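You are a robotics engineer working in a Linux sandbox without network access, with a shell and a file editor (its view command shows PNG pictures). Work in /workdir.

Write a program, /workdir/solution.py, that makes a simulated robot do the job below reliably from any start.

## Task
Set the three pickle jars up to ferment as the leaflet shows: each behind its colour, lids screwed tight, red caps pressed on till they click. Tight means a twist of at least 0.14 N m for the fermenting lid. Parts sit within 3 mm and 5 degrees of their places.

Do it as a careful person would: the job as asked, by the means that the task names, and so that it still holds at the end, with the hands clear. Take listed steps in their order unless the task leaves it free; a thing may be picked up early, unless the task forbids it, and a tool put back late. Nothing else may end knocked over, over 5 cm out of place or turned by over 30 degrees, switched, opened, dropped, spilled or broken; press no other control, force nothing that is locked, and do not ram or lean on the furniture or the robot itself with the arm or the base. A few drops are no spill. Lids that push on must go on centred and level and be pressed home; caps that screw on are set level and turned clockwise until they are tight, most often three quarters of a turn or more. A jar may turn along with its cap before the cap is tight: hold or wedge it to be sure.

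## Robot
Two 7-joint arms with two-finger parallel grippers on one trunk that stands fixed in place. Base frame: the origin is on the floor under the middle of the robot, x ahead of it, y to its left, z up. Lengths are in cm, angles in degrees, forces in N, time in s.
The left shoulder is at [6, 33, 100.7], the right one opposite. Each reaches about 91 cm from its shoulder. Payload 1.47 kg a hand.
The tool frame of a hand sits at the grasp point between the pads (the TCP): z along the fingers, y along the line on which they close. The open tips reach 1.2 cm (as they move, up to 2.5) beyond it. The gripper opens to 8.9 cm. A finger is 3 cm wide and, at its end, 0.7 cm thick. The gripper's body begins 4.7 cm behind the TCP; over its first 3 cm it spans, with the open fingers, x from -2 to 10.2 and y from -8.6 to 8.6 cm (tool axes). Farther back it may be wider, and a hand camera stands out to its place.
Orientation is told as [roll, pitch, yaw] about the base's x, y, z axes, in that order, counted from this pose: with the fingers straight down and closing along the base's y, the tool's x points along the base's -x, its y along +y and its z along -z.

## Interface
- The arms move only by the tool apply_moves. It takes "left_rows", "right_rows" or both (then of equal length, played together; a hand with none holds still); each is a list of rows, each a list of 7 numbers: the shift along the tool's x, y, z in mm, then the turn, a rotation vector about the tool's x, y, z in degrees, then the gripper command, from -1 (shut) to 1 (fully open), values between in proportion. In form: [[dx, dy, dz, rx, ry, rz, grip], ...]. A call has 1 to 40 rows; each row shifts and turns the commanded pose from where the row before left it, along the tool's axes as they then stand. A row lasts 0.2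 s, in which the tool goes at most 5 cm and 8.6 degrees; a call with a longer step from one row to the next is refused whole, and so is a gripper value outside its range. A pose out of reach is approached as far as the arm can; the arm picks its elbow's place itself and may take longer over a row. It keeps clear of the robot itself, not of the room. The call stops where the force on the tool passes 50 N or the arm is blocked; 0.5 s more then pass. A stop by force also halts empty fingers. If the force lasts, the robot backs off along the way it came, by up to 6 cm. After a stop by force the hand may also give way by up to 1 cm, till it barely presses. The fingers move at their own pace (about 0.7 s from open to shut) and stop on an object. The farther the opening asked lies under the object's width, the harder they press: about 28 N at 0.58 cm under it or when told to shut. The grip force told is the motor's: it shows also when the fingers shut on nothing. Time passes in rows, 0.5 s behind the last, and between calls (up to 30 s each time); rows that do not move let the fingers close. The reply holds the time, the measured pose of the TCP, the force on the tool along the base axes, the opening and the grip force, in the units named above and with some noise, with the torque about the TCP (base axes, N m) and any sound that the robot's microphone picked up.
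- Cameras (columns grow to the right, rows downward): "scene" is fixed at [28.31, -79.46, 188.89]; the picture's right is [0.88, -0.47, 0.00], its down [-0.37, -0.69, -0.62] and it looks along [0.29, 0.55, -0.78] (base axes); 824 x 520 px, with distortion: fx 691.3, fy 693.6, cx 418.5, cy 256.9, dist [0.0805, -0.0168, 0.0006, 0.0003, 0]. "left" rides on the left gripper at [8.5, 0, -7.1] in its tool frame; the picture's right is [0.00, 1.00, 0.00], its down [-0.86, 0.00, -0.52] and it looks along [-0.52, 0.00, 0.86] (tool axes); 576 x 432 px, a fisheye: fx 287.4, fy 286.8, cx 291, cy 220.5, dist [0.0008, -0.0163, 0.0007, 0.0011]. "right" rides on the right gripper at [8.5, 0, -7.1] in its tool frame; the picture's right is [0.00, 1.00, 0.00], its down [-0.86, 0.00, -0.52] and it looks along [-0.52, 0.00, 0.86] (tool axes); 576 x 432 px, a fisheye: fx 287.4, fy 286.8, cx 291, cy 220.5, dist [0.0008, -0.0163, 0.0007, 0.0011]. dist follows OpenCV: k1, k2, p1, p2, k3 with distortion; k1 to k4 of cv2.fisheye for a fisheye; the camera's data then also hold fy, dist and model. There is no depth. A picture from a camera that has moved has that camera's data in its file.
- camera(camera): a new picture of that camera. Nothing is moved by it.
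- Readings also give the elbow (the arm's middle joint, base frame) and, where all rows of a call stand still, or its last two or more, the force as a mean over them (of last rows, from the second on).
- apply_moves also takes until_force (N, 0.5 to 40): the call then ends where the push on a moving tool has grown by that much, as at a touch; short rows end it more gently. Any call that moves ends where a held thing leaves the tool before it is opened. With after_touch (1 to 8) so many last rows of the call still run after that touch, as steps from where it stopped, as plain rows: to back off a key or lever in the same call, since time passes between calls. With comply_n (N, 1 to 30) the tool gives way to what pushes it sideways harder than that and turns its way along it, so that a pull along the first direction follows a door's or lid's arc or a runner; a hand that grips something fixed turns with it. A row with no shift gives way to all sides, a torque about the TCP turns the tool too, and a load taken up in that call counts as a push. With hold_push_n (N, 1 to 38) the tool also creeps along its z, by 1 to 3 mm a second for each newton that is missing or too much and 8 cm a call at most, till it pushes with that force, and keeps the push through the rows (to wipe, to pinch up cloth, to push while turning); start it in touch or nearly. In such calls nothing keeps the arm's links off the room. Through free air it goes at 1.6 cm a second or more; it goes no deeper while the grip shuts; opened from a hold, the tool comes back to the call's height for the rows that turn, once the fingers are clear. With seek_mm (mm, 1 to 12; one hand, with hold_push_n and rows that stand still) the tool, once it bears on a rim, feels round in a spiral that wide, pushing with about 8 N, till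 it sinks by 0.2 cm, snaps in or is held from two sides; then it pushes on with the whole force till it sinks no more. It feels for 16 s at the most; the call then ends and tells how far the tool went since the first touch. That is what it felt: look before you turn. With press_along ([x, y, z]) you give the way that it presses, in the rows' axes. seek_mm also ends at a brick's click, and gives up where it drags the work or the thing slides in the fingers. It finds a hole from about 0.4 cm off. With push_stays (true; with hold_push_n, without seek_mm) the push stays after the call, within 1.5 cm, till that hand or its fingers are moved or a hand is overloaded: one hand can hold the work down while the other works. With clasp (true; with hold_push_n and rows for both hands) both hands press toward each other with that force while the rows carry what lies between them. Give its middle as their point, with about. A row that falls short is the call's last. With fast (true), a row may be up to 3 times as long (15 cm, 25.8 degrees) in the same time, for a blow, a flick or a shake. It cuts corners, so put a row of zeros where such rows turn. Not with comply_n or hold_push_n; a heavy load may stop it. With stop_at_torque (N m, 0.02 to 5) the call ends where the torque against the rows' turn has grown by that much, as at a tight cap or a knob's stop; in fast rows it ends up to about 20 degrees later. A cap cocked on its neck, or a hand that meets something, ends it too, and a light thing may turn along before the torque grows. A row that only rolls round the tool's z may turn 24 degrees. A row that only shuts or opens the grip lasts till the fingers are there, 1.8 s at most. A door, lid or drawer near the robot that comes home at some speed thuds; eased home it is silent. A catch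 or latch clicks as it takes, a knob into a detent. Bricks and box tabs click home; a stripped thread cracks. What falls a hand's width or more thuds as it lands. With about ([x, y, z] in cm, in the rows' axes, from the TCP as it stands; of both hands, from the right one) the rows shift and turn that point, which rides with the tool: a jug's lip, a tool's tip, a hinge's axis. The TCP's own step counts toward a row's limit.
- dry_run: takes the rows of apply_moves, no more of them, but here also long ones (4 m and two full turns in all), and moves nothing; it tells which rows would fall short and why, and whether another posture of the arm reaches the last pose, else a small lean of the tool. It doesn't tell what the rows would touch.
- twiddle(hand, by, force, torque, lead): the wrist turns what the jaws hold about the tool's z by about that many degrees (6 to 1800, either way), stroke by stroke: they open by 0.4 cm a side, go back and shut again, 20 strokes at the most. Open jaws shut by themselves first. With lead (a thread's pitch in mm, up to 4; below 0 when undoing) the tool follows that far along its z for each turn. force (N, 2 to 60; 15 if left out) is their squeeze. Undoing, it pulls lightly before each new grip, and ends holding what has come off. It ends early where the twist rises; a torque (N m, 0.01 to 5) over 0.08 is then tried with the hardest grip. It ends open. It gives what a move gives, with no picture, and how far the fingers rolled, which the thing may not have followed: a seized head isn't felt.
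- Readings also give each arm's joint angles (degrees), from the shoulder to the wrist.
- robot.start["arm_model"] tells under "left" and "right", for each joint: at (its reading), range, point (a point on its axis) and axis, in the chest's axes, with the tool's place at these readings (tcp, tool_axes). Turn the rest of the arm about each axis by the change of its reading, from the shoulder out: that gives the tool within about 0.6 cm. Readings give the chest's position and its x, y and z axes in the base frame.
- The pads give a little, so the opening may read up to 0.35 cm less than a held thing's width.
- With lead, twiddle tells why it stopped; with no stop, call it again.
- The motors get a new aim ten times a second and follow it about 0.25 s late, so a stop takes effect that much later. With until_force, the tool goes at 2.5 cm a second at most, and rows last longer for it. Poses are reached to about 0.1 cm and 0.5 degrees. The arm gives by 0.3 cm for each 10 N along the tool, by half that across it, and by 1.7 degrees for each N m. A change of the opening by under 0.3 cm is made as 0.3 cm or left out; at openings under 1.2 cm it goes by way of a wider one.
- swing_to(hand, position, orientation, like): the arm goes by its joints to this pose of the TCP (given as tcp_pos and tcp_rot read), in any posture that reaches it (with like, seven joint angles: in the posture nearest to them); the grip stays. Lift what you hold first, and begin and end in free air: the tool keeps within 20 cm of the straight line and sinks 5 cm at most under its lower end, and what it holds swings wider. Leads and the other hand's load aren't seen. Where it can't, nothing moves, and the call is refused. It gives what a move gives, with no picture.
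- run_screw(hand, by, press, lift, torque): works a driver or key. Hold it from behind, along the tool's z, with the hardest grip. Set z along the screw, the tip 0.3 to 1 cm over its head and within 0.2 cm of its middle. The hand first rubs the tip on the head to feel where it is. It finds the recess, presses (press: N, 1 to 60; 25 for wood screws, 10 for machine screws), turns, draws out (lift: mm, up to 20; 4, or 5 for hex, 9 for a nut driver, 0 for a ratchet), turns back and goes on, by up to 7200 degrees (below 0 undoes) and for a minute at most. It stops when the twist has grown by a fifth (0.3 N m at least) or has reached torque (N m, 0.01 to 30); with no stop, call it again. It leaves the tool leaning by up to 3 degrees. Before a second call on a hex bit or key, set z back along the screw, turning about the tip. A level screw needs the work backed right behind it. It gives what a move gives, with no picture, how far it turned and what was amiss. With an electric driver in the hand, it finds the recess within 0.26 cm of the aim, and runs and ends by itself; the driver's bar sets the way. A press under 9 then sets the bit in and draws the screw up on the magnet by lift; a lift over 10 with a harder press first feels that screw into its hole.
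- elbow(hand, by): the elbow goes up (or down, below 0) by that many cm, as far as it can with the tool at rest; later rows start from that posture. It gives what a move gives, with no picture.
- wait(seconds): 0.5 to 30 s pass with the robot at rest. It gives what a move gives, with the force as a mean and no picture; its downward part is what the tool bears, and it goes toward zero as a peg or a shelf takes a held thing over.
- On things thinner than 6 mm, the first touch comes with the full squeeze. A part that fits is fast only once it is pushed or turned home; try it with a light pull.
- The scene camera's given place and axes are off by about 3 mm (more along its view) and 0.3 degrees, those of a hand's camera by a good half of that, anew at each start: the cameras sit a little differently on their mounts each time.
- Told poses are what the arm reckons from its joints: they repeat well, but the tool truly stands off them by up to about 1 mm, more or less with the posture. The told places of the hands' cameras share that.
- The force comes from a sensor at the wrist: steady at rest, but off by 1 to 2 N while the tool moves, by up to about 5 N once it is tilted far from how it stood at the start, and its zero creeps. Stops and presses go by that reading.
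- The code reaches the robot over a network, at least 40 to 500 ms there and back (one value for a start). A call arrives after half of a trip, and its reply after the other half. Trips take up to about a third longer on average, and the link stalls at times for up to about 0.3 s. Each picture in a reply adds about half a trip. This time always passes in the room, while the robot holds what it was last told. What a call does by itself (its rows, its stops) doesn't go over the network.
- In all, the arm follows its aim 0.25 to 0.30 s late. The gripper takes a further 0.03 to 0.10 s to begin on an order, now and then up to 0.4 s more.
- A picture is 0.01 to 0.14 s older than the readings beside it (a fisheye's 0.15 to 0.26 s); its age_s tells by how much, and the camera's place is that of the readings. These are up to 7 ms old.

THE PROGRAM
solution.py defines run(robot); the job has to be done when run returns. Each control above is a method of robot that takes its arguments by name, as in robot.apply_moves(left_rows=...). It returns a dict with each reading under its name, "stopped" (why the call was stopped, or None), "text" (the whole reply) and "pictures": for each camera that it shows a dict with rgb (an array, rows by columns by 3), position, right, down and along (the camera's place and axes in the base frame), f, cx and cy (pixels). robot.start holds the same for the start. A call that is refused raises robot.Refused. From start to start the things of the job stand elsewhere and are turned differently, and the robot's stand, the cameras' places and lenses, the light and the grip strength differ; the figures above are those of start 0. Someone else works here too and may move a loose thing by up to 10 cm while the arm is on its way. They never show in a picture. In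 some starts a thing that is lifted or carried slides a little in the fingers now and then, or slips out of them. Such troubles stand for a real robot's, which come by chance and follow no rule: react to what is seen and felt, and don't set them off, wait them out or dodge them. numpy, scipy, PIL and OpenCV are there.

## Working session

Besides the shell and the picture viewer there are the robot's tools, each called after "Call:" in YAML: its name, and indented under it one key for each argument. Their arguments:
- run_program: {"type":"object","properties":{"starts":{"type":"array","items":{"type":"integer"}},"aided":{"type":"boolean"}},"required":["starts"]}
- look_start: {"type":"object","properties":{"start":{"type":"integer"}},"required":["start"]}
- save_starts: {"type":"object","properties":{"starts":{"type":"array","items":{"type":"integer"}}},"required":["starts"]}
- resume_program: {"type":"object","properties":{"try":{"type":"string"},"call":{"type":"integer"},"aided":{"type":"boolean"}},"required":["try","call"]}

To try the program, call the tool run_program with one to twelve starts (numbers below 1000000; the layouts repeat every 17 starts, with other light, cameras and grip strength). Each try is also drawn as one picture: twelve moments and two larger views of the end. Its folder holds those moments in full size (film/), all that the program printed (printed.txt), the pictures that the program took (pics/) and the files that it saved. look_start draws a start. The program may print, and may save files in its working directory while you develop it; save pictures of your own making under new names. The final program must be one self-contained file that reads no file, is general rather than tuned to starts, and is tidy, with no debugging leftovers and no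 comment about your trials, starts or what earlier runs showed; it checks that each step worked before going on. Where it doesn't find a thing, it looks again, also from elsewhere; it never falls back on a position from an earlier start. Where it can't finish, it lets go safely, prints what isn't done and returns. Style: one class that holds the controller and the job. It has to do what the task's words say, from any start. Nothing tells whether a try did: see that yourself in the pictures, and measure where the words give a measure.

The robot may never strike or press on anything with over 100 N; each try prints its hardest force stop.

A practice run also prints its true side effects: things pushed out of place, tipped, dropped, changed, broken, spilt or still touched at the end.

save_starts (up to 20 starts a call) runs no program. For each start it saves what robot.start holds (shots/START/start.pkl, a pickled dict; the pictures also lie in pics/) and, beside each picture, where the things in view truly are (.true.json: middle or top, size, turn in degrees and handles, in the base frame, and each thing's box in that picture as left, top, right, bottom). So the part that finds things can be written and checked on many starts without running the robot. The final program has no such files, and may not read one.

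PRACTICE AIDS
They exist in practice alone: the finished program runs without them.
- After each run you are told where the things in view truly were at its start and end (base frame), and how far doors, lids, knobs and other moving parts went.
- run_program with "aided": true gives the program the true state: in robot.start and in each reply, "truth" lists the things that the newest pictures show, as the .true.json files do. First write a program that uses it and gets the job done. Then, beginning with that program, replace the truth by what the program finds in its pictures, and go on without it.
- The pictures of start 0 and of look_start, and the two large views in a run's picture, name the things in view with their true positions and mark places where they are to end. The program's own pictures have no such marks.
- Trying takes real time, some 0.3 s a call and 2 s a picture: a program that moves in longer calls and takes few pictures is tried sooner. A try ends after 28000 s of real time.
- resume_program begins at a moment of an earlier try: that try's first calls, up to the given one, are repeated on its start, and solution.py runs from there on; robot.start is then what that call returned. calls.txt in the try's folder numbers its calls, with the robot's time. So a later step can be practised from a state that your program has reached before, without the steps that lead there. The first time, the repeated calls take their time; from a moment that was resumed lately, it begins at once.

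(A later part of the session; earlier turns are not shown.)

```bash
cd /workdir && wc -l dev/src/* && cat dev/build.py && cat dev/src/f_job.py
```

```text
  102 dev/src/a_geo.py
  145 dev/src/b_vis.py
  379 dev/src/c_fit.py
  198 dev/src/d_plan.py
  219 dev/src/e_next.py
  489 dev/src/f_job.py
  103 dev/src/z_debug.py
 1635 total
import glob,sys,zlib,base64
fs=sorted(glob.glob('/workdir/dev/src/[a-z]_*.py'))
if 'final' in sys.argv: fs=[f for f in fs if 'z_debug' not in f]
s=''.join(open(f).read() for f in fs)
if 'final' not in sys.argv:
    for a in sys.argv[1:]: s+='\n'+(f"RESUME={base64.b64encode(zlib.compress(open(a,'rb').read()))}" if a.endswith('.pkl') else a)+'\n'
compile(s,'s','exec');open('/workdir/solution.py','w').write(s);print(len(s.splitlines()),'lines')

# ---------------------------------------------------------------- the controller and the job

TABLE_HEIGHT = 74.0
SIDE = {"left": 1, "right": -1}
# Rows of places from which the cameras look at the table: x and the hand's tilt.
SURVEYS = (((82, 20), (58, 25)), ((90, 32), (68, 18), (50, 35)), ((76, 10), (62, 40)))
# Steps forward and aside at which a part is tried in its seat.
PECKS = ((0, 0), (0.25, 0), (-0.25, 0), (0, 0.22), (0, -0.22), (0.5, 0), (-0.5, 0))
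SNUG, TIGHT = 0.14, 0.27
THREAD_PITCH = 0.4
TRIES = 10
STILL = [0.0] * 6


class Fermenter:
    """Finds the parts with the hand cameras and stacks them on the stand, kind by kind."""

    def __init__(self, robot):
        self.robot, self.reply = robot, robot.start
        self.aims = {hand: self.pose(hand) for hand in SIDE}
        self.opening = dict.fromkeys(SIDE, OPEN)
        self.mount, self.gain = {}, {}
        self.parked = set()
        self.scene = None
        self.grip = None
        self.finished = set()
        self.turned = dict.fromkeys(COLOURS, 0.0)
        self.heard = ""

    # ------------------------------------------------------------ readings and plain moves

    def pose(self, hand):
        R = Rotation.from_euler("xyz", self.reply[hand + "_tcp_rot"], degrees=True).as_matrix()
        return np.array(self.reply[hand + "_tcp_pos"]), R @ TOOL_DOWN

    def force(self, hand):
        return np.array(self.reply[hand + "_contact_force"])

    def rows_through(self, hand, poses, speed, spin):
        (p, R), rows = self.aims[hand], []
        for next_p, next_R in poses:
            turning = turn_vector(R.T @ next_R)
            count = int(max(np.linalg.norm(next_p - p) / speed, np.linalg.norm(turning) / spin)) + 1
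            for _ in range(count):
                rows.append([*(10 * (next_p - p) @ R / count), *(turning / count)])
                R = R @ turn(turning / count)
            p = next_p
        return rows

    def play(self, hand, rows, **options):
        """Sends rows to one arm and tells why they were cut short, if they were."""
        grip = float(np.clip(2 * self.opening[hand] / OPEN - 1, -1, 1))
        rows = [[float(value) for value in row] + [grip] for row in rows]
        for first in range(0, len(rows), 40):
            self.reply = self.robot.apply_moves(**{hand + "_rows": rows[first:first + 40]}, **options)
            self.heard += str(self.reply.get("heard", ""))
            if self.reply["stopped"]:
                break
        return self.reply["stopped"]

    def move(self, hand, poses, speed=2.5, spin=8.0, settle=0, **options):
        """Moves through poses, at most so many cm and degrees in a row."""
        self.parked.discard(hand)
        stopped = self.play(hand, self.rows_through(hand, poses, speed, spin) + [STILL] * settle, **options)
        self.aims[hand] = self.pose(hand) if stopped or self.fell_short() else poses[-1]
        return stopped

    def fell_short(self):
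        return any("out of reach" in key for key in self.reply)

    def shift(self, hand, by, **options):
        p, R = self.aims[hand]
        return self.move(hand, [(p + by, R)], **options)

    def jaws(self, hand, opening):
        self.opening[hand] = min(opening, OPEN)
        self.play(hand, [STILL])
        return self.reply[hand + "_width"]

    def travel(self, hand, p, R):
        """Goes to a pose in free air, keeping the hand and its load over everything on the way."""
        for other in set(SIDE) - {hand} - self.parked:
            self.park(other)
        self.fly(hand, p, R)

    def hand_cloud(self, hand):
        """Points on the hand and its load, in the tool frame."""
        load = solids(self.grip.held) if self.grip and self.grip.hand == hand else []
        return np.vstack([hand_points(round(self.reply[hand + "_width"], 1)), *load])

    def fly(self, hand, p, R):
        maps = obstacles(self.scene) if self.scene else np.full((*GRID, len(MARGINS)), TABLE_HEIGHT + 15)
        margin = (2, 0.9) if self.grip and self.grip.hand == hand else (3, 1.4)
        poses = route(hand, self.aims[hand], (p, R), self.hand_cloud(hand), maps, *margin)
        stopped = self.move(hand, poses[:1] + poses[::2] + poses[-2:], settle=1)
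        if stopped:
            raise RuntimeError(f"the {hand} hand was stopped on its way: {stopped}")
        if np.linalg.norm(self.force(hand)) > 10:
            self.shift(hand, 3 * Z)
            raise RuntimeError(f"the {hand} hand touched something on its way")
        if self.is_off(hand, p, R, 0.2):
            self.aims[hand] = self.pose(hand)
            if self.move(hand, [(p, R)], speed=1.0, settle=1) or self.is_off(hand, p, R, 0.5):
                raise RuntimeError(f"the {hand} hand fell short of its goal")

    def is_off(self, hand, p, R, within):
        now_p, now_R = self.pose(hand)
        return np.linalg.norm(now_p - p) > within or np.linalg.norm(turn_vector(now_R.T @ R)) > 4 * within

    def trim(self, hand, point, goal, within=0.04):
        """Nudges the hand sideways till a point of the tool frame is plumb over a goal."""
        for _ in range(4):
            p, R = self.pose(hand)
            miss = (goal - p - R @ point) * [1, 1, 0]
            if np.linalg.norm(miss) < within:
                break
            self.play(hand, [[*(7 * miss @ R), 0, 0, 0], STILL])

    def park(self, hand, high_up=False):
        """Brings an arm to its resting place, and there into an easy posture."""
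        p, R = np.array([48.0, 48.0 * SIDE[hand], 106.0]), aim(20 * SIDE[hand], 10)
        if not high_up:
            self.fly(hand, p, R)
        angles = Rotation.from_matrix(R @ TOOL_DOWN).as_euler("xyz", degrees=True)
        self.reply = self.robot.swing_to(hand=hand, position=p.tolist(), orientation=angles.tolist(),
                                         like=[20.0 * SIDE[hand], -5.0, 0.0, 110.0, 0.0, 55.0, 0.0])
        self.aims[hand] = self.pose(hand)
        self.parked.add(hand)

    # ------------------------------------------------------------ looking

    def snapshot(self, hand):
        picture = self.robot.camera(camera=hand)["pictures"][hand]
        return picture, *self.pose(hand), self.reply[hand + "_width"]

    def look(self, hand):
        return make_view(*self.snapshot(hand), self.mount[hand], self.gain[hand])

    def sweep(self, rows):
        """Pictures of the whole table; the first sweep also calibrates the cameras."""
        views = []
        height = 110.0 if self.scene and max(self.scene.built.values()) > 2 else 106.0
        for hand, columns in (("right", [-40, -22, -4]), ("left", [50, 32, 14])):
            shots = []
            for x, tilt in rows:
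                for y in columns:
                    p, R = np.array([x, y, height]) - aim(0, tilt) @ CAMERA, aim(0, tilt)
                    while posture(hand, p, R)[0] > LONGEST_STRETCH - 1:
                        p -= X
                    self.travel(hand, p, R)
                    if self.opening[hand] < OPEN:
                        self.jaws(hand, OPEN)
                    shots.append(self.snapshot(hand))
                columns.reverse()
            if hand not in self.mount:
                raw = [make_view(*shot, np.zeros(6), 1.0) for shot in shots]
                self.mount[hand], self.gain[hand] = mount_error(raw), white_balance(raw)
            views += [make_view(*shot, self.mount[hand], self.gain[hand]) for shot in shots]
        return views

    def look_at_stand(self, before, over):
        """A view of the stand from a place so far before it and over it."""
        stand = self.scene.stand
        hand = min(SIDE, key=lambda hand: hand in self.parked)
        R = aim(heading(stand.p - SHOULDER[hand]), 25 + np.degrees(np.arctan2(before, over)))
        self.travel(hand, stand.p + stand.R @ [0, -before, over] - R @ CAMERA, R)
        self.jaws(hand, OPEN)
        return self.look(hand)

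    def survey(self, least):
        """Finds everything anew, by at least so many sweeps and by more while something is missing."""
        built = self.scene.built if self.scene else dict.fromkeys(COLOURS, 0)
        views = [self.look_at_stand(0, 40)] if self.scene else []
        for count, rows in enumerate(SURVEYS, 1):
            views += self.sweep(rows)
            scene = read_scene(views, built) if count >= least else None
            if scene:
                self.scene = scene
                found = len(scene.loose) + sum(scene.built.values())
                doubts = count == 1 and not all(getattr(part, "sure", True) for part in scene.loose)
                if found == len(ORDER) * len(COLOURS) and not doubts:
                    break
        if not scene:
            raise RuntimeError("the stand is not to be seen")

    def confirm(self, part, views, least):
        """Measures a loose part where it was last seen; the newest view has to show it."""
        seen = fit_resting(part, views, rise=0.06)
        if agreement(seen, views[-1:]) < least or not right_colour(seen, views):
            raise RuntimeError(f"the {part.kind} is not where it was")
        part.p, part.R = seen.p, seen.R

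    def look_with_load(self, views, lead=0.1):
        """Adds a view to some others, and measures in them how the held part sits in the fingers."""
        hand, held = self.grip.hand, self.grip.as_taken
        if self.reply[hand + "_width"] < 2 * RADIUS[held.kind] - 0.55:
            raise RuntimeError(f"the {held.kind} has left the fingers")
        views.append(self.look(hand))
        self.grip.held = fit_held(held, views, lead)

    def past_load(self, view):
        held = self.grip.held
        return without(view, [moved(held, view.p + view.R @ held.p, view.R @ held.R)])

    def held_foot(self):
        p, R = self.pose(self.grip.hand)
        return p + R @ self.grip.held.p

    # ------------------------------------------------------------ taking and setting down

    def pick(self, grasp):
        hand, part, width = grasp.hand, grasp.part, 2 * RADIUS[grasp.part.kind]
        p, R = grasp_pose(grasp)
        rise = min(np.vstack(solids(part))[:, 2].max() + 1.5 - (p + hand_points(width) @ R.T)[:, 2].min(), 7.0)
        self.travel(hand, p + rise * Z, R)
        self.jaws(hand, width + grasp.room)
        views = [self.look(hand)]
        self.confirm(part, views, 0.8 * LEAST_SCORE)
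        p, R = grasp_pose(grasp)
        if self.move(hand, [(p + (rise - 1) * Z, R), (p, R)], speed=0.5, settle=1, until_force=6):
            raise RuntimeError(f"something is in the way of the fingers at the {part.kind}")
        views.append(self.look(hand))
        self.confirm(part, views, 0.45 * LEAST_SCORE)
        self.trim(hand, 0 * Z, grasp_pose(grasp)[0], within=0.1)
        if abs(self.jaws(hand, width - 0.9) - width + 0.1) > 0.4:
            self.jaws(hand, width + grasp.room)
            raise RuntimeError(f"the fingers did not close on the {part.kind}")
        p, R = self.pose(hand)
        held = moved(part, turn(grasp.skew * Z) @ (part.p - p) @ R * [1, 0, 1], grasp.held.R)
        self.grip = Record(hand=hand, part=part, held=held, as_taken=held, cost=0.0, view=views[-1])
        self.scene.loose = others(self.scene, part)

    def carry(self, p, R):
        self.travel(self.grip.hand, *tool_pose(self.grip.held, p, R))

    def lower(self, z, force):
        """Lowers the held part to a height or till it bears; tells how far over that height it is."""
        self.shift(self.grip.hand, (z - self.held_foot()[2]) * Z, speed=0.2, until_force=force)
        return self.held_foot()[2] - z

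    def let_go(self):
        """Opens the fingers and lifts them off the part."""
        hand, held = self.grip.hand, self.grip.held
        p, R = self.pose(hand)
        part = moved(held, p + R @ held.p, R @ held.R)
        self.grip = None
        width = self.jaws(hand, 2 * RADIUS[part.kind] + JAW_ROOM)
        tips = p + np.vstack(finger_pieces(width)) @ R.T
        self.shift(hand, (np.vstack(solids(part))[:, 2].max() + 1.5 - tips[:, 2].min()) * Z, speed=1.0, settle=1)
        return part

    def set_down(self, move):
        """Puts the held part on a free place."""
        self.carry(move.p + 4 * Z, move.R)
        self.look_with_load([], lead=0.15)
        self.carry(move.p + 3.5 * Z, move.R)
        if all(self.lower(move.p[2] - 0.4, force) > 1.2 for force in (2.0, 3.5)):
            self.shift(self.grip.hand, 2 * Z)
            self.scene.fixed.append(moved(self.grip.part, move.p, move.R))
            raise RuntimeError("something is in the way at the free place")
        part = self.let_go()
        self.scene.loose.append(changed(part, p=np.r_[part.p[:2], move.p[2]], R=move.R, settled=True))

    # ------------------------------------------------------------ seating the parts

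    def measure_top(self, colour, views):
        """The part that bears the next one at a colour, or the empty pocket, as the views show it."""
        count, top = self.scene.built[colour], bearer(self.scene, colour)
        jars = [seat(self.scene, other, "jar") for other in COLOURS if other != colour and self.scene.built[other]]
        seen = fit_widely(top, [without(self.past_load(view), jars if count < 2 else []) for view in views])
        if seen.score < 0.6 * LEAST_SCORE:
            raise RuntimeError(f"the {top.kind} is not where it was")
        if count:
            return seen
        self.scene.stand = seen
        return seat(self.scene, colour, "jar")

    def vantage(self, p, R, target):
        """A small, free step from a pose of the tool after which the camera sees a target past the load."""
        hand, view, maps = self.grip.hand, self.past_load(self.grip.view), obstacles(self.scene)
        forward, steps = unit(np.cross(Z, R[:, 1])), []
        asides = -3.5 * forward, -3.5 * self.scene.stand.R[:, 1], 0 * Z, 2.5 * forward, 3 * R[:, 1], -3 * R[:, 1]
        for aside, up in product(asides, (1.5, 4.0)):
            step = aside + max(depths(maps, p + aside + self.hand_cloud(hand) @ R.T)[0] + 0.7, up) * Z
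            edges = np.vstack(list(outline(target, (p + step + R @ CAMERA - target.p) @ target.R).values()))
            local = (target.p + edges[:, 0] @ target.R.T - p - step) @ R
            excess = max(posture(hand, p + step, R)[0] - LONGEST_STRETCH, 0)
            steps.append((0.02 * step[2] + 0.005 * len(steps) + excess
                          - visible(view, view.p + local @ view.R.T).mean(), step))
        return min(steps, key=lambda pair: pair[0])[1]

    def line_up(self, move, lead):
        """The place just over its seat for the held part, going by what the hand's camera shows of both."""
        kind, views = self.grip.held.kind, []
        over = seat(self.scene, move.colour, kind, TOUCH).p + Z
        for offset in (self.vantage(*tool_pose(self.grip.held, over, move.R), bearer(self.scene, move.colour)), 0 * Z):
            self.carry(over + offset, move.R)
            self.look_with_load(views, lead)
            below = self.measure_top(move.colour, views)
            over[:2] = below.p[:2]
            if kind == "jar":
                move.R = below.R
        return over - 0.3 * Z

    def insert(self, move):
        """Lowers the held part into its seat, trying a little to each side if it bears on a rim."""
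        hand, kind = self.grip.hand, self.grip.held.kind
        beyond = 0.0 if kind == "float" else 0.4
        for lead, pecks in ((0.1, PECKS[:1]), (0.04, PECKS), (0.04, PECKS)):
            over = self.line_up(move, lead)
            goal, sideways = seat(self.scene, move.colour, kind, RELEASE).p[2], self.aims[hand][1][:, 1]
            for forward, aside in pecks:
                spot = over + forward * np.cross(Z, sideways) + aside * sideways
                self.move(hand, [tool_pose(self.grip.held, spot, move.R)], speed=0.3, settle=1)
                self.trim(hand, self.grip.held.p, spot)
                if any(self.lower(goal - beyond, force) < beyond + 0.6 for force in (3.0, 5.0)):
                    return
                self.shift(hand, (over[2] - self.held_foot()[2]) * Z, speed=0.5)
        raise RuntimeError(f"the {kind} does not go into its seat")

    def press(self, hand, most, click=False):
        """Pushes straight down, by steps, up to a force or a click, and then eases off."""
        self.play(hand, [STILL] * 2)
        (start, R), rest, self.heard = self.pose(hand), self.force(hand), ""
        for _ in range(16):
            push, p = self.force(hand) - rest, self.pose(hand)[0]
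            if push[2] > most - 1 or (click and self.clicked()) or p[2] < start[2] - 1.0:
                break
            aside = (0.5 * (start - p) + 0.04 * push) * [1, 1, 0]
            if self.shift(hand, aside - min(0.4, (most - push[2]) / 12) * Z, speed=0.2, settle=2):
                break
        self.move(hand, [(np.r_[start[:2], self.pose(hand)[0][2]], R)], speed=0.3, settle=1)
        return self.clicked()

    def clicked(self):
        return "snap" in self.heard or "click" in self.heard

    def seat_part(self, move):
        hand, kind = self.grip.hand, self.grip.held.kind
        self.insert(move)
        self.finished.discard((move.colour, kind))
        if kind == "lid":
            self.turned[move.colour] = 0.0
        if kind == "airlock":
            self.press(hand, 8)
        if kind == "cap" and self.press(hand, 26, click=True):
            self.finished.add((move.colour, "cap"))
        self.heard = ""
        self.let_go()
        self.scene.built[move.colour] += 1
        seen = fit_widely(seat(self.scene, move.colour, kind, RELEASE if kind == "lid" else SEAT), [self.look(hand)])
        if seen.score < 0.6 * LEAST_SCORE or "thud" in self.heard:
            raise RuntimeError(f"the {kind} does not show in its seat")
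        if kind == "jar" and label_contrast(seen, [self.look_at_stand(14, 26)], []) < LABEL_CONTRAST:
            raise RuntimeError("the jar's label does not show in front")

    def twist(self, hand, axis):
        """The torque on the resting hand about the upright line through a point."""
        lever = (self.pose(hand)[0] - axis) / 100
        return self.reply[hand + "_ft_torque"][2] + np.cross(lever, self.force(hand))[2]

    def turn_tight(self, hand, axis, rest, room):
        """Turns the gripped lid on by small steps; tells whether it came to bear the tight twist."""
        (p, R), angle = self.aims[hand], 0.0
        while angle < room:
            angle += np.clip(25 * (TIGHT - self.twist(hand, axis) + rest) - 2, 1.0, 3.0)
            self.move(hand, [(axis + turn(-angle * Z) @ (p - axis), turn(-angle * Z) @ R)], settle=5)
            if self.twist(hand, axis) - rest > TIGHT:
                return True
        return False

    def tighten(self, colour):
        """Screws a lid down in strokes till the twist shows that it is tight."""
        lid = seat(self.scene, colour, "lid", RELEASE)
        stroke = best_stroke(self.scene, colour, set(SIDE) - self.parked)
        hand, width, first = stroke.hand, 2 * RADIUS["lid"], stroke.spins[0]

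        def at(spin, rise=0.0):
            sunk = THREAD_PITCH * min(self.turned[colour] + first - spin, 360) / 360
            return tool_pose(stroke.held, lid.p + (rise - sunk) * Z, turn(spin * Z))

        self.travel(hand, *at(first, 4.0))
        self.jaws(hand, width + JAW_ROOM)
        views = []
        for rise in (3.0, 0.0):
            views.append(self.look(hand))
            seen = fit_resting(lid, views, rise=0.3)
            if agreement(seen, views[-1:]) < LEAST_SCORE:
                raise RuntimeError("the lid is not on its jar")
            lid.p[:2] = seen.p[:2]
            if self.move(hand, [at(first, rise), at(first)], speed=0.5, settle=1, until_force=6):
                raise RuntimeError("something is in the way of the fingers at the lid")
        for _ in range(int(1000 / (first - stroke.spins[-1]))):
            self.move(hand, [at(first)], settle=6)
            rest, before = self.twist(hand, lid.p), self.pose(hand)[1]
            if abs(self.jaws(hand, width - 0.9) - width + 0.1) > 0.4:
                raise RuntimeError("the fingers did not close on the lid")
            snug = self.move(hand, [at(spin, -0.1) for spin in stroke.spins[:-1]], spin=5.1, stop_at_torque=SNUG)
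            angle = (30 - turn_vector(self.pose(hand)[1] @ before.T)[2]) % 360 - 30
            tight = snug and self.turn_tight(hand, lid.p, rest, min(first - stroke.spins[-1] - angle, 30))
            self.jaws(hand, width + JAW_ROOM)
            if tight:
                self.finished.add((colour, "lid"))
                self.shift(hand, 4 * Z)
                return
            self.move(hand, [at(spin) for spin in stroke.spins[::-1] if first - spin < angle + 5])
            self.turned[colour] += angle
        raise RuntimeError("the lid does not get tight")

    def press_cap(self, colour):
        """Presses a cap home with the tips of the shut fingers."""
        cap = seat(self.scene, colour, "cap")
        hand, tip, R = best_press(self.scene, colour)
        self.travel(hand, cap.p + (HEIGHT["cap"] + 3) * Z - tip, R)
        self.jaws(hand, OPEN)
        cap = fit_widely(cap, [self.look(hand)])
        if cap.score < LEAST_SCORE:
            raise RuntimeError("the cap is not on its airlock")
        self.jaws(hand, 0.0)
        top = cap.p + HEIGHT["cap"] * Z - tip
        self.move(hand, [(top + Z, R), (top - 0.5 * Z, R)], speed=0.3, until_force=3)
        clicked = self.press(hand, 40, click=True)
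        self.shift(hand, 3 * Z)
        if not clicked:
            raise RuntimeError("the cap did not click")
        self.finished.add((colour, "cap"))

    # ------------------------------------------------------------ the job

    def undone(self):
        """What is left to do, in the leaflet's order: a colour, a kind and whether it is in place."""
        return [(colour, kind, self.scene.built[colour] > rank) for rank, kind in enumerate(ORDER)
                for colour in COLOURS if self.scene.built[colour] <= rank
                or (kind in ("lid", "cap") and (colour, kind) not in self.finished)]

    def step(self):
        tasks = self.undone()
        kind = tasks[0][1]
        for colour, other, in_place in tasks:
            if other == kind and in_place:
                return self.tighten(colour) if kind == "lid" else self.press_cap(colour)
        move = next_move(self.scene, kind)
        if not move:
            raise RuntimeError(f"there is no way to bring the next {kind} to its seat")
        self.pick(move.grasp)
        return self.seat_part(move) if move.colour else self.set_down(move)

    def free_hands(self):
        """Sets down what is still held and takes the hands away, high over whatever may have moved."""
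        if self.grip:
            hand, held = self.grip.hand, self.grip.held
            if self.jaws(hand, self.opening[hand]) > 2 * RADIUS[held.kind] - 0.55:
                move = move_aside(self.scene, self.grip.part, self.grip)
                self.set_down(move or self.grip.part)
            self.grip = None
        if self.scene:
            self.scene.floor = np.maximum(self.scene.floor, np.float32(self.scene.table + 11))
        for hand in set(SIDE) - self.parked:
            self.park(hand)

    def inspect(self):
        """Checks from above that all the caps are in their places."""
        view = self.look_at_stand(0, 40)
        if any(fit_widely(seat(self.scene, colour, "cap"), [view]).score < LEAST_SCORE for colour in COLOURS):
            raise RuntimeError("a cap is not in its place")

    def run(self):
        for hand in SIDE:
            self.park(hand, high_up=True)
        for attempt in range(TRIES + 1):
            try:
                self.free_hands()
                if attempt < TRIES:
                    self.survey(1 if attempt < 2 else 2)
                    while self.undone():
                        self.step()
                    self.inspect()
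                    self.free_hands()
                    return print("All three jars are set up.")
            except (RuntimeError, self.robot.Refused) as trouble:
                print("Trouble:", trouble)
        left = self.undone() if self.scene else [(colour, "jar", False) for colour in COLOURS]
        print("Not done:", ", ".join(f"{kind} at {colour} not {'fast' if there else 'in place'}"
                                     for colour, kind, there in left))


def run(robot):
    Fermenter(robot).run()
```

```bash
cd /workdir && cat dev/src/a_geo.py dev/src/b_vis.py dev/src/z_debug.py
```

```text
"""Sets three pickle jars up to ferment: jars into the stand, then lids, airlocks, floats and caps.

Lengths are in cm, angles in degrees, forces in N. A pose is a position p with a matrix R whose
columns are the frame's axes. A part's frame sits in the middle of its foot with z along its axis.
"""
from functools import lru_cache
from itertools import permutations, product
from types import SimpleNamespace as Record

import cv2
import numpy as np
from scipy.spatial.transform import Rotation

X, Y, Z = np.eye(3)
TOOL_DOWN = np.diag([-1.0, 1.0, -1.0])
OPEN = 8.89
CAMERA = np.array([8.5, 0.0, -7.1])

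# Half width and height of each kind of part.
RADIUS = {"jar": 2.9, "lid": 2.9, "airlock": 1.7, "float": 1.1, "cap": 2.0}
HEIGHT = {"jar": 10.0, "lid": 2.7, "airlock": 9.4, "float": 3.6, "cap": 1.5, "stand": 3.4, "rack": 2.0,
          "mat": 1.0, "leaflet": 0.0}
ROUND = ("lid", "airlock", "float", "cap")
COLOURS = ("purple", "orange", "green")
POCKET_PITCH, POCKET_BACK = 8.2, 1.22


# ---------------------------------------------------------------- geometry

def unit(v):
    return v / (np.linalg.norm(v, axis=-1, keepdims=True) + 1e-12)


def turn(vector):
    """The matrix of a rotation vector given in degrees."""
    return cv2.Rodrigues(np.radians(np.asarray(vector, float)))[0]


def turn_vector(R):
    return Rotation.from_matrix(R).as_rotvec(degrees=True)


def heading(v):
    return np.degrees(np.arctan2(v[1], v[0]))


def wrap(angle, period=360.0):
    return (angle + period / 2) % period - period / 2


def angle_between(a, b):
    return np.degrees(np.arccos(np.clip(unit(a) @ unit(b), -1, 1)))


def aim(azimuth, tilt):
    """Tool axes with the fingers tilted from straight down toward an azimuth, the camera on top."""
    return turn(azimuth * Z) @ turn(-tilt * Y) @ np.diag([1.0, -1.0, -1.0])


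def middle(part):
    return part.p + part.R[:, 2] * HEIGHT[part.kind] / 2


def changed(record, **fields):
    return Record(**{**vars(record), **fields})


def moved(part, p, R):
    return changed(part, p=p, R=R)


def is_lying(part):
    return abs(part.R[2, 2]) < 0.5


def finger_reach(width):
    """How far the finger tips stand beyond the TCP at an opening."""
    return np.sqrt(5.5 ** 2 - (3.546 - (OPEN - width) / 2) ** 2) - 3.004


def box_points(xs, ys, zs, step=np.inf):
    """Points on the faces of a box, at most one step apart."""
    axes = [np.linspace(a, b, 2 + int(abs(b - a) / step)) for a, b in (xs, ys, zs)]
    grid = np.stack(np.meshgrid(*axes, indexing="ij"), -1)
    inner = np.zeros(grid.shape[:3], bool)
    inner[1:-1, 1:-1, 1:-1] = True
    return grid[~inner]


def finger_pieces(width, step=np.inf):
    """Convex pieces of both fingers as points in the tool frame."""
    h, t = width / 2, finger_reach(width)
    knuckle = np.array([0, 5.05 + 0.41 * width, -3.55 - 0.25 * width - 0.0115 * width ** 2])
    pivot, bend = np.array([0, h + 1.05, t - 4.5]), np.array([0, h + 2.3, t - 5.9])
    joint = box_points((-1.35, 1.35), (-0.55, 0.55), (-0.55, 0.55), step)
    pieces = [box_points((-1.5, 1.5), (h, h + 0.7), (t - 3.8, t - 0.25), step),
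              box_points((-1.25, 1.25), (h, h + 0.7), (t - 0.25, t), step),
              box_points((-0.8, 0.8), (h + 0.2, h + 1.25), (t - 4.5, t - 0.85), step),
              np.vstack([joint + p for p in np.linspace(pivot, bend, 3)]),
              np.vstack([joint * [0.5, 1, 1] + p for p in np.linspace(bend, knuckle - 0.55 * Y, 3)])]
    return pieces + [piece * [1, -1, 1] for piece in pieces]


# ---------------------------------------------------------------- pictures

# Each filter is a mix of R, G and B that is bright on one kind of surface and dark on the table.
FILTERS = {"green": (-0.5, 1.0, -0.6), "purple": (0.5, -1.0, 0.6), "orange": (0.6, -0.75, -0.1),
           "red": (0.6, -0.7, -0.3), "light": (0.2, 0.2, 0.0), "warm": (0.4, 0.0, -0.4)}
# Filters for colourless things mix a pixel's least and greatest channel with a level.
GREYNESS = {"pale": (0.6, -0.25, 0.0), "glassy": (0.9, -0.56, 120.0)}
WOOD = np.array([1.25, 1.0, 0.62])
# Pixels by which the bright side of an edge spreads.
BLOOM = 0.4


def project(view, points):
    q = (points - view.pos) @ view.axes.T
    r = np.hypot(q[..., 0], q[..., 1]) + 1e-9
    t = np.arctan2(r, q[..., 2])
    scale = t * np.polyval([*view.dist[::-1], 1.0], t * t) / r
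    return q[..., :2] * scale[..., None] * view.focal + view.centre


def sample(image, pixels):
    grid = pixels.astype(np.float32)
    if grid.ndim == 2:
        return sample(image, grid[None])[0]
    return cv2.remap(image, grid, None, cv2.INTER_LINEAR, borderMode=cv2.BORDER_CONSTANT)


def make_view(picture, p, R, width, mount, gain):
    """A hand camera's picture with its corrected place and with masks of what the hand hides."""
    axes = np.array([picture[name] for name in ("right", "down", "along")], float)
    view = Record(rgb=picture["rgb"].astype(np.float32) * np.float32(gain), filtered={},
                  pos=picture["position"] + mount[:3] @ axes, axes=turn(mount[3:]).T @ axes,
                  focal=np.array([picture["f"], picture["fy"]]), dist=np.array(picture["dist"]),
                  centre=np.array([picture["cx"], picture["cy"]]), p=p, R=R, width=width)
    rows, columns = np.indices(view.rgb.shape[:2])
    body = project(view, p + R @ [3.1, 0.0, -4.6])[1] - 12
    view.open = np.float32((np.hypot(columns - view.centre[0], rows - view.centre[1]) < 1.03 * view.focal[0])
                           & (rows > 2) & (rows < body) & (columns > 2) & (columns < columns.max() - 2))
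    view.clear = view.open * gaps(view, [p + piece @ R.T for piece in finger_pieces(width)])
    return view


def gaps(view, pieces):
    """A mask of the pixels that some convex pieces leave free."""
    mask = np.ones_like(view.open)
    for points in pieces:
        hull = cv2.convexHull(np.round(project(view, points)).astype(np.int32))
        cv2.polylines(cv2.fillConvexPoly(mask, hull, 0), [hull], True, 0, 7)
    return mask


def without(view, parts):
    """A view in which some parts are masked out."""
    mask = gaps(view, [piece for part in parts for piece in solids(part)])
    return changed(view, open=view.open * mask, clear=view.clear * mask)


def visible(view, points):
    """Which points are in the picture and not hidden; the fingers hide nothing that is between them."""
    pixels, between = project(view, points), np.abs((points - view.p) @ view.R[:, 1]) < view.width / 2 - 0.1
    return np.where(between, sample(view.open, pixels), sample(view.clear, pixels)) > 0.99


def filtered(view, name):
    if name not in view.filtered:
        if name in GREYNESS:
            channels, (least, most, level) = cv2.split(view.rgb), GREYNESS[name]
            image = least * np.min(channels, 0) + most * np.max(channels, 0) + level
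        elif name == "dark line":
            grey = cv2.GaussianBlur(view.rgb.mean(2), (0, 0), 0.5) + 20
            image = 200 * (0.96 - grey / cv2.morphologyEx(grey, cv2.MORPH_CLOSE, np.ones((5, 5))))
        else:
            image = view.rgb @ np.float32(FILTERS[name])
        view.filtered[name] = np.maximum(cv2.GaussianBlur(image, (0, 0), 0.8), 0)
    return view.filtered[name]


def white_balance(views):
    """Gains that give the table's wood, the commonest warm bright colour, its usual hue."""
    pixels = np.vstack([view.rgb[::4, ::4][view.clear[::4, ::4] > 0] for view in views]) + 1
    warmth = (pixels[:, 0] - pixels[:, 2]) * (pixels.max(1) < 250)
    pixels = pixels[warmth > np.percentile(warmth, 60)]
    return WOOD / np.median(pixels / pixels[:, 1:2], axis=0)


def edge_normals(view, points, along, outward):
    pixels = project(view, points)
    normals = unit((project(view, points + 0.02 * along) - pixels)[:, ::-1] * [1, -1])
    side = np.sum((project(view, points + 0.02 * outward) - pixels) * normals, 1)
    return pixels, normals * np.where(side < 0, -1, 1)[:, None]


def find_edges(image, pixels, normals, reach):
    """Along each normal, the offset at which the image falls off, and how clean that edge is (0 to 1)."""
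    offsets = np.arange(-reach - 1.5, reach + 1.6, 0.5)
    line = pixels[:, None] + normals[:, None] * offsets[:, None]
    aside = normals[:, None, ::-1] * [1, -1]
    left, right = sample(image, line - aside), sample(image, line + aside)
    profile = (left + right + sample(image, line)) / 3
    fall, cross = (profile[:, :-4] - profile[:, 4:]) / 2, (left - right)[:, 2:-2] / 2
    offsets = offsets[2:-2]
    peak = (fall[:, 1:-1] >= fall[:, :-2]) & (fall[:, 1:-1] > fall[:, 2:])
    merit = np.sqrt(np.maximum(fall - np.abs(cross), 0)) * np.exp(-0.5 * (offsets / reach) ** 2)
    rows, best = np.arange(len(pixels)), 1 + np.argmax(merit[:, 1:-1] * peak, 1)
    a, b, c = (fall[rows, best + i] for i in (-1, 0, 1))
    quality = np.clip((b - 0.3) / (np.hypot(b, 2 * cross[rows, best]) + 1.0), 0, 1) * peak[rows, best - 1]
    return offsets[best] + np.clip(0.25 * (c - a) / (2 * b - a - c + 1e-6), -0.5, 0.5), quality


def pixel_gradient(view, points, normals):
    """How many pixels along its normal each point moves for a cm along each base axis."""
    steps = project(view, points[:, None] + 0.01 * np.eye(3)) - project(view, points)[:, None]
    return np.einsum("nij,nj->ni", steps, normals) / 0.01


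def line_edge(a, b, outward, count):
    a, b = np.asarray(a, float), np.asarray(b, float)
    share = (np.arange(count)[:, None] + 0.5) / count
    return np.stack(np.broadcast_arrays(a + share * (b - a), unit(b - a), np.asarray(outward, float)), 1)


def mount_error(views):
    """Shift and turn of a hand camera off its told place, from the outline of the open fingers."""
    view, h = views[0], OPEN / 2 + 0.04
    image = -cv2.GaussianBlur(np.mean([v.rgb.mean(2) for v in views], 0), (0, 0), 0.7)
    edges = np.vstack([line_edge((1.0, h, 1.12), (-1.0, h, 1.12), -Y, 14),
                       line_edge((-1.46, h, 0.6), (-1.46, h, -2.0), -Y, 18),
                       line_edge((1.5, h + 0.72, 0.7), (1.5, h + 0.72, -0.5), Y, 14),
                       line_edge((1.45, h + 0.3, 1.12), (1.45, h + 0.6, 1.12), X + Z, 8)])
    edges = np.vstack([edges, edges * [1, -1, 1]]) @ view.R.T
    points, error = view.p + edges[:, 0], np.zeros(7)
    prior = np.diag(np.array([0.2, 0.2, 0.3, 0.1, 0.1, 0.15, 1.0]) ** -2.0)
    for reach in (12, 8, 4, 3, 2, 2):
        trial = changed(view, pos=view.pos + error[:3] @ view.axes, axes=turn(error[3:6]).T @ view.axes)
        pixels, normals = edge_normals(trial, points, edges[:, 1], edges[:, 2])
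        offset, quality = find_edges(image, pixels, normals, reach)
        slope = -pixel_gradient(trial, points, normals)
        J = np.c_[slope @ view.axes.T, np.radians(np.cross(points - trial.pos, slope)) @ view.axes.T,
                  np.ones(len(points))]
        offset -= error[6]
        weighted = J.T * quality / (1 + (3 * offset / reach) ** 2)
        error += np.linalg.solve(weighted @ J + prior, weighted @ offset - prior @ error)
    return error[:6]



# ================================================================ development logging
import pickle, builtins, traceback, time as _time
np.set_printoptions(precision=2, suppress=True, linewidth=200)
_S = Record(truth=[], n=0, looks=[], calls=0, quiet=0, k=0, all={}, first=1)
def _log(*a):
    with open("log.txt", "a") as f: builtins.print(*a, file=f)
def print(*a):
    _log("PRINT", *a); builtins.print(str(" ".join(map(str, a)))[-110:])
_NAME = {'cap':'dust cap','float':'airlock float','lid':'fermenting lid','airlock':'airlock','stand':'jar stand','purple':'red cabbage jar','orange':'carrot jar','green':'gherkin jar'}
def _err(part):
    C = [t for t in _S.truth if t['name'] == _NAME.get(part.colour or part.kind)]
    s = f"{part.colour or ''}{part.kind} {middle(part)} sc {getattr(part,'score',0):.2f} tilt {angle_between(part.R[:,2],Z):.1f}"
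    if not C: return s
    t = min(C, key=lambda t: np.linalg.norm(t['centre'] - middle(part)))
    return s + f" ERR {middle(part) - t['centre']} ttilt {t['tilt']}" + (f" dyaw {wrap(heading(part.R[:,0]) - t['yaw']):.1f}" if part.kind in ('jar', 'stand') else f" tyaw {t['yaw']}")
class _Robot:
    def __init__(s, r): s.r = r; s.start = r.start; s.Refused = r.Refused
    def __getattr__(s, name):
        def call(**kw):
            _S.calls += 1
            try: L = getattr(s.r, name)(**kw)
            except s.Refused as e: _log("  REFUSED", name, e); raise
            if name == 'camera':
                _S.truth = L.get('truth') or []; _S.n = _S.calls; _S.k += 1
                for t in _S.truth: _S.all[t['name'], round(t['centre'][0]), round(t['centre'][1])] = t
                return L
            h = kw.get('hand') or ('left' if 'left_rows' in kw else 'right')
            extra = {k[:50]: str(v)[:70] for k, v in L.items() if not k.startswith(('left_', 'right_', 'chest')) and k not in ('text', 'truth', 'pictures', 'time', 'stopped') and 'joints allow' not in k and 'stopped' not in k}
            _log(f"  .{_S.calls} t{L['time']:.0f} {name[:2]} {h[0]}{len(kw.get(h+'_rows',[]))}", *[f"{k[:5]}={v}" for k, v in kw.items() if np.isscalar(v) and k != 'hand'], np.array(L[h+'_tcp_pos']), L[h+'_tcp_rot'], 'F', L[h+'_contact_force'], 'T', L[h+'_ft_torque'], 'w', L[h+'_width'], 'q', [round(q) for q in L[h+'_joint angles']], (L['stopped'] or '')[8:100], extra or '')
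            return L
        return call
def _wrap_method(name, before=None, after=None):
    f = getattr(Fermenter, name)
    def g(self, *a, **k):
        if before: _log(name.upper(), before(self, *a, **k))
        r = f(self, *a, **k)
        if after:
            t = after(self, r, *a, **k)
            if t: _log(' ' + name, t)
        return r
    setattr(Fermenter, name, g)
def _wrap_function(name, after):
    f = globals()[name]
    def g(*a, **k):
        r = f(*a, **k); t = after(r, *a, **k)
        if t: _log(' ' + name, f'#{_S.n}', t)
        return r
    globals()[name] = g
def _keep(tag, part, views, start=None):
    _S.looks.append((tag, part, [v.n for v in views], start, _S.truth))
def _fit_resting(r, part, views, rise=0.5):
    if not _S.quiet:
        _keep('rest', r, views, part); return _err(r) + f" moved {r.p - part.p}"
_fit_widely = fit_widely
def fit_widely(part, views, *a, **k):
    _S.quiet += 1; r = _fit_widely(part, views, *a, **k); _S.quiet -= 1
    if not _S.quiet: _log(' fw', f'#{_S.n}', _fit_resting(r, part, views))
    return r
def _fit_held(r, held, views, *a):
    view = views[-1]
    w = moved(r, view.p + view.R @ r.p, view.R @ r.R); _keep('held', w, [view], held)
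    return _err(w) + f" slid {r.p - held.p} {turn_vector(r.R @ held.R.T)[1]:.1f}"
_shots = {}
def _make_view(r, picture, p, R, width, mount, gain):
    r.n = picture['n']; _shots[r.n] = ({k: v for k, v in picture.items() if k != 'rgb'}, p, R, width, mount, gain)
_wrap_function('fit_resting', _fit_resting); _wrap_function('fit_held', _fit_held); _wrap_function('make_view', _make_view)
_read_scene = read_scene
def read_scene(views, *a):
    _S.quiet = 1; sc = _read_scene(views, *a); _S.quiet = 0
    if sc:
        _log('SCENE', [v.n for v in views], sc.built, *[f"\n    {p.colour or ''}{p.kind} {middle(p)} {p.score:.2f} {'L' * int(is_lying(p))} {getattr(p, 'sure', '')}" for p in [sc.stand] + sc.fixed + sc.loose])
        pickle.dump(sc, open(f'scene{"" if _S.first else _S.calls}.pkl', 'wb'))
        if _S.first and _S.all: pickle.dump(list(_S.all.values()), open('truth0.pkl', 'wb'))
        _S.first = 0
    return sc
def _snap(self, r, hand): r[0]['n'] = _S.n; r[0]['k'] = _S.k; r[0]['hand'] = hand
_wrap_method('snapshot', after=_snap)
_wrap_method('pick', lambda s, g: f"{g.part.colour or ''}{g.part.kind} {middle(g.part)} {g.hand} lean {g.lean} {g.skew or ''} cost {g.cost:.1f}")
_wrap_method('set_down', lambda s, m: f"{m.p}")
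_wrap_method('line_up', lambda s, m, *a: m.colour)
_wrap_method('tighten', lambda s, c: c); _wrap_method('press_cap', lambda s, c: c); _wrap_method('press', lambda s, *a, **k: a)
_wrap_method('turn_tight', after=lambda s, r, h, axis, rest, room: f"{r} {s.twist(h, axis) - rest:.2f} turned {[round(v) for v in s.turned.values()]} room {room:.0f}")
_wrap_method('lower', after=lambda s, r, *a, **k: f"{r:.2f} foot {s.held_foot()}")
def _step(s):
    pickle.dump({k: v for k, v in vars(s).items() if k not in ('robot', 'reply')}, open(f'state{_S.calls}.pkl', 'wb')) if STATES else 0
    return f'after call {_S.calls}'
_wrap_method('step', _step)
STATES = 0; RESUME = None
def run(robot):
    try:
        f = Fermenter(_Robot(robot))
        if RESUME:
            import zlib, base64
            vars(f).update(pickle.loads(zlib.decompress(base64.b64decode(RESUME))))
            try:
                while f.undone(): f.step()
            except RuntimeError as e: print('FAILED', e)
        else: f.run()
    except Exception: print("CRASH", traceback.format_exc())
    _shots[-1] = ({'k': _S.k},)
    pickle.dump((_shots, _S.looks), open('looks.pkl', 'wb')); _log('END cpu', _time.process_time())
```

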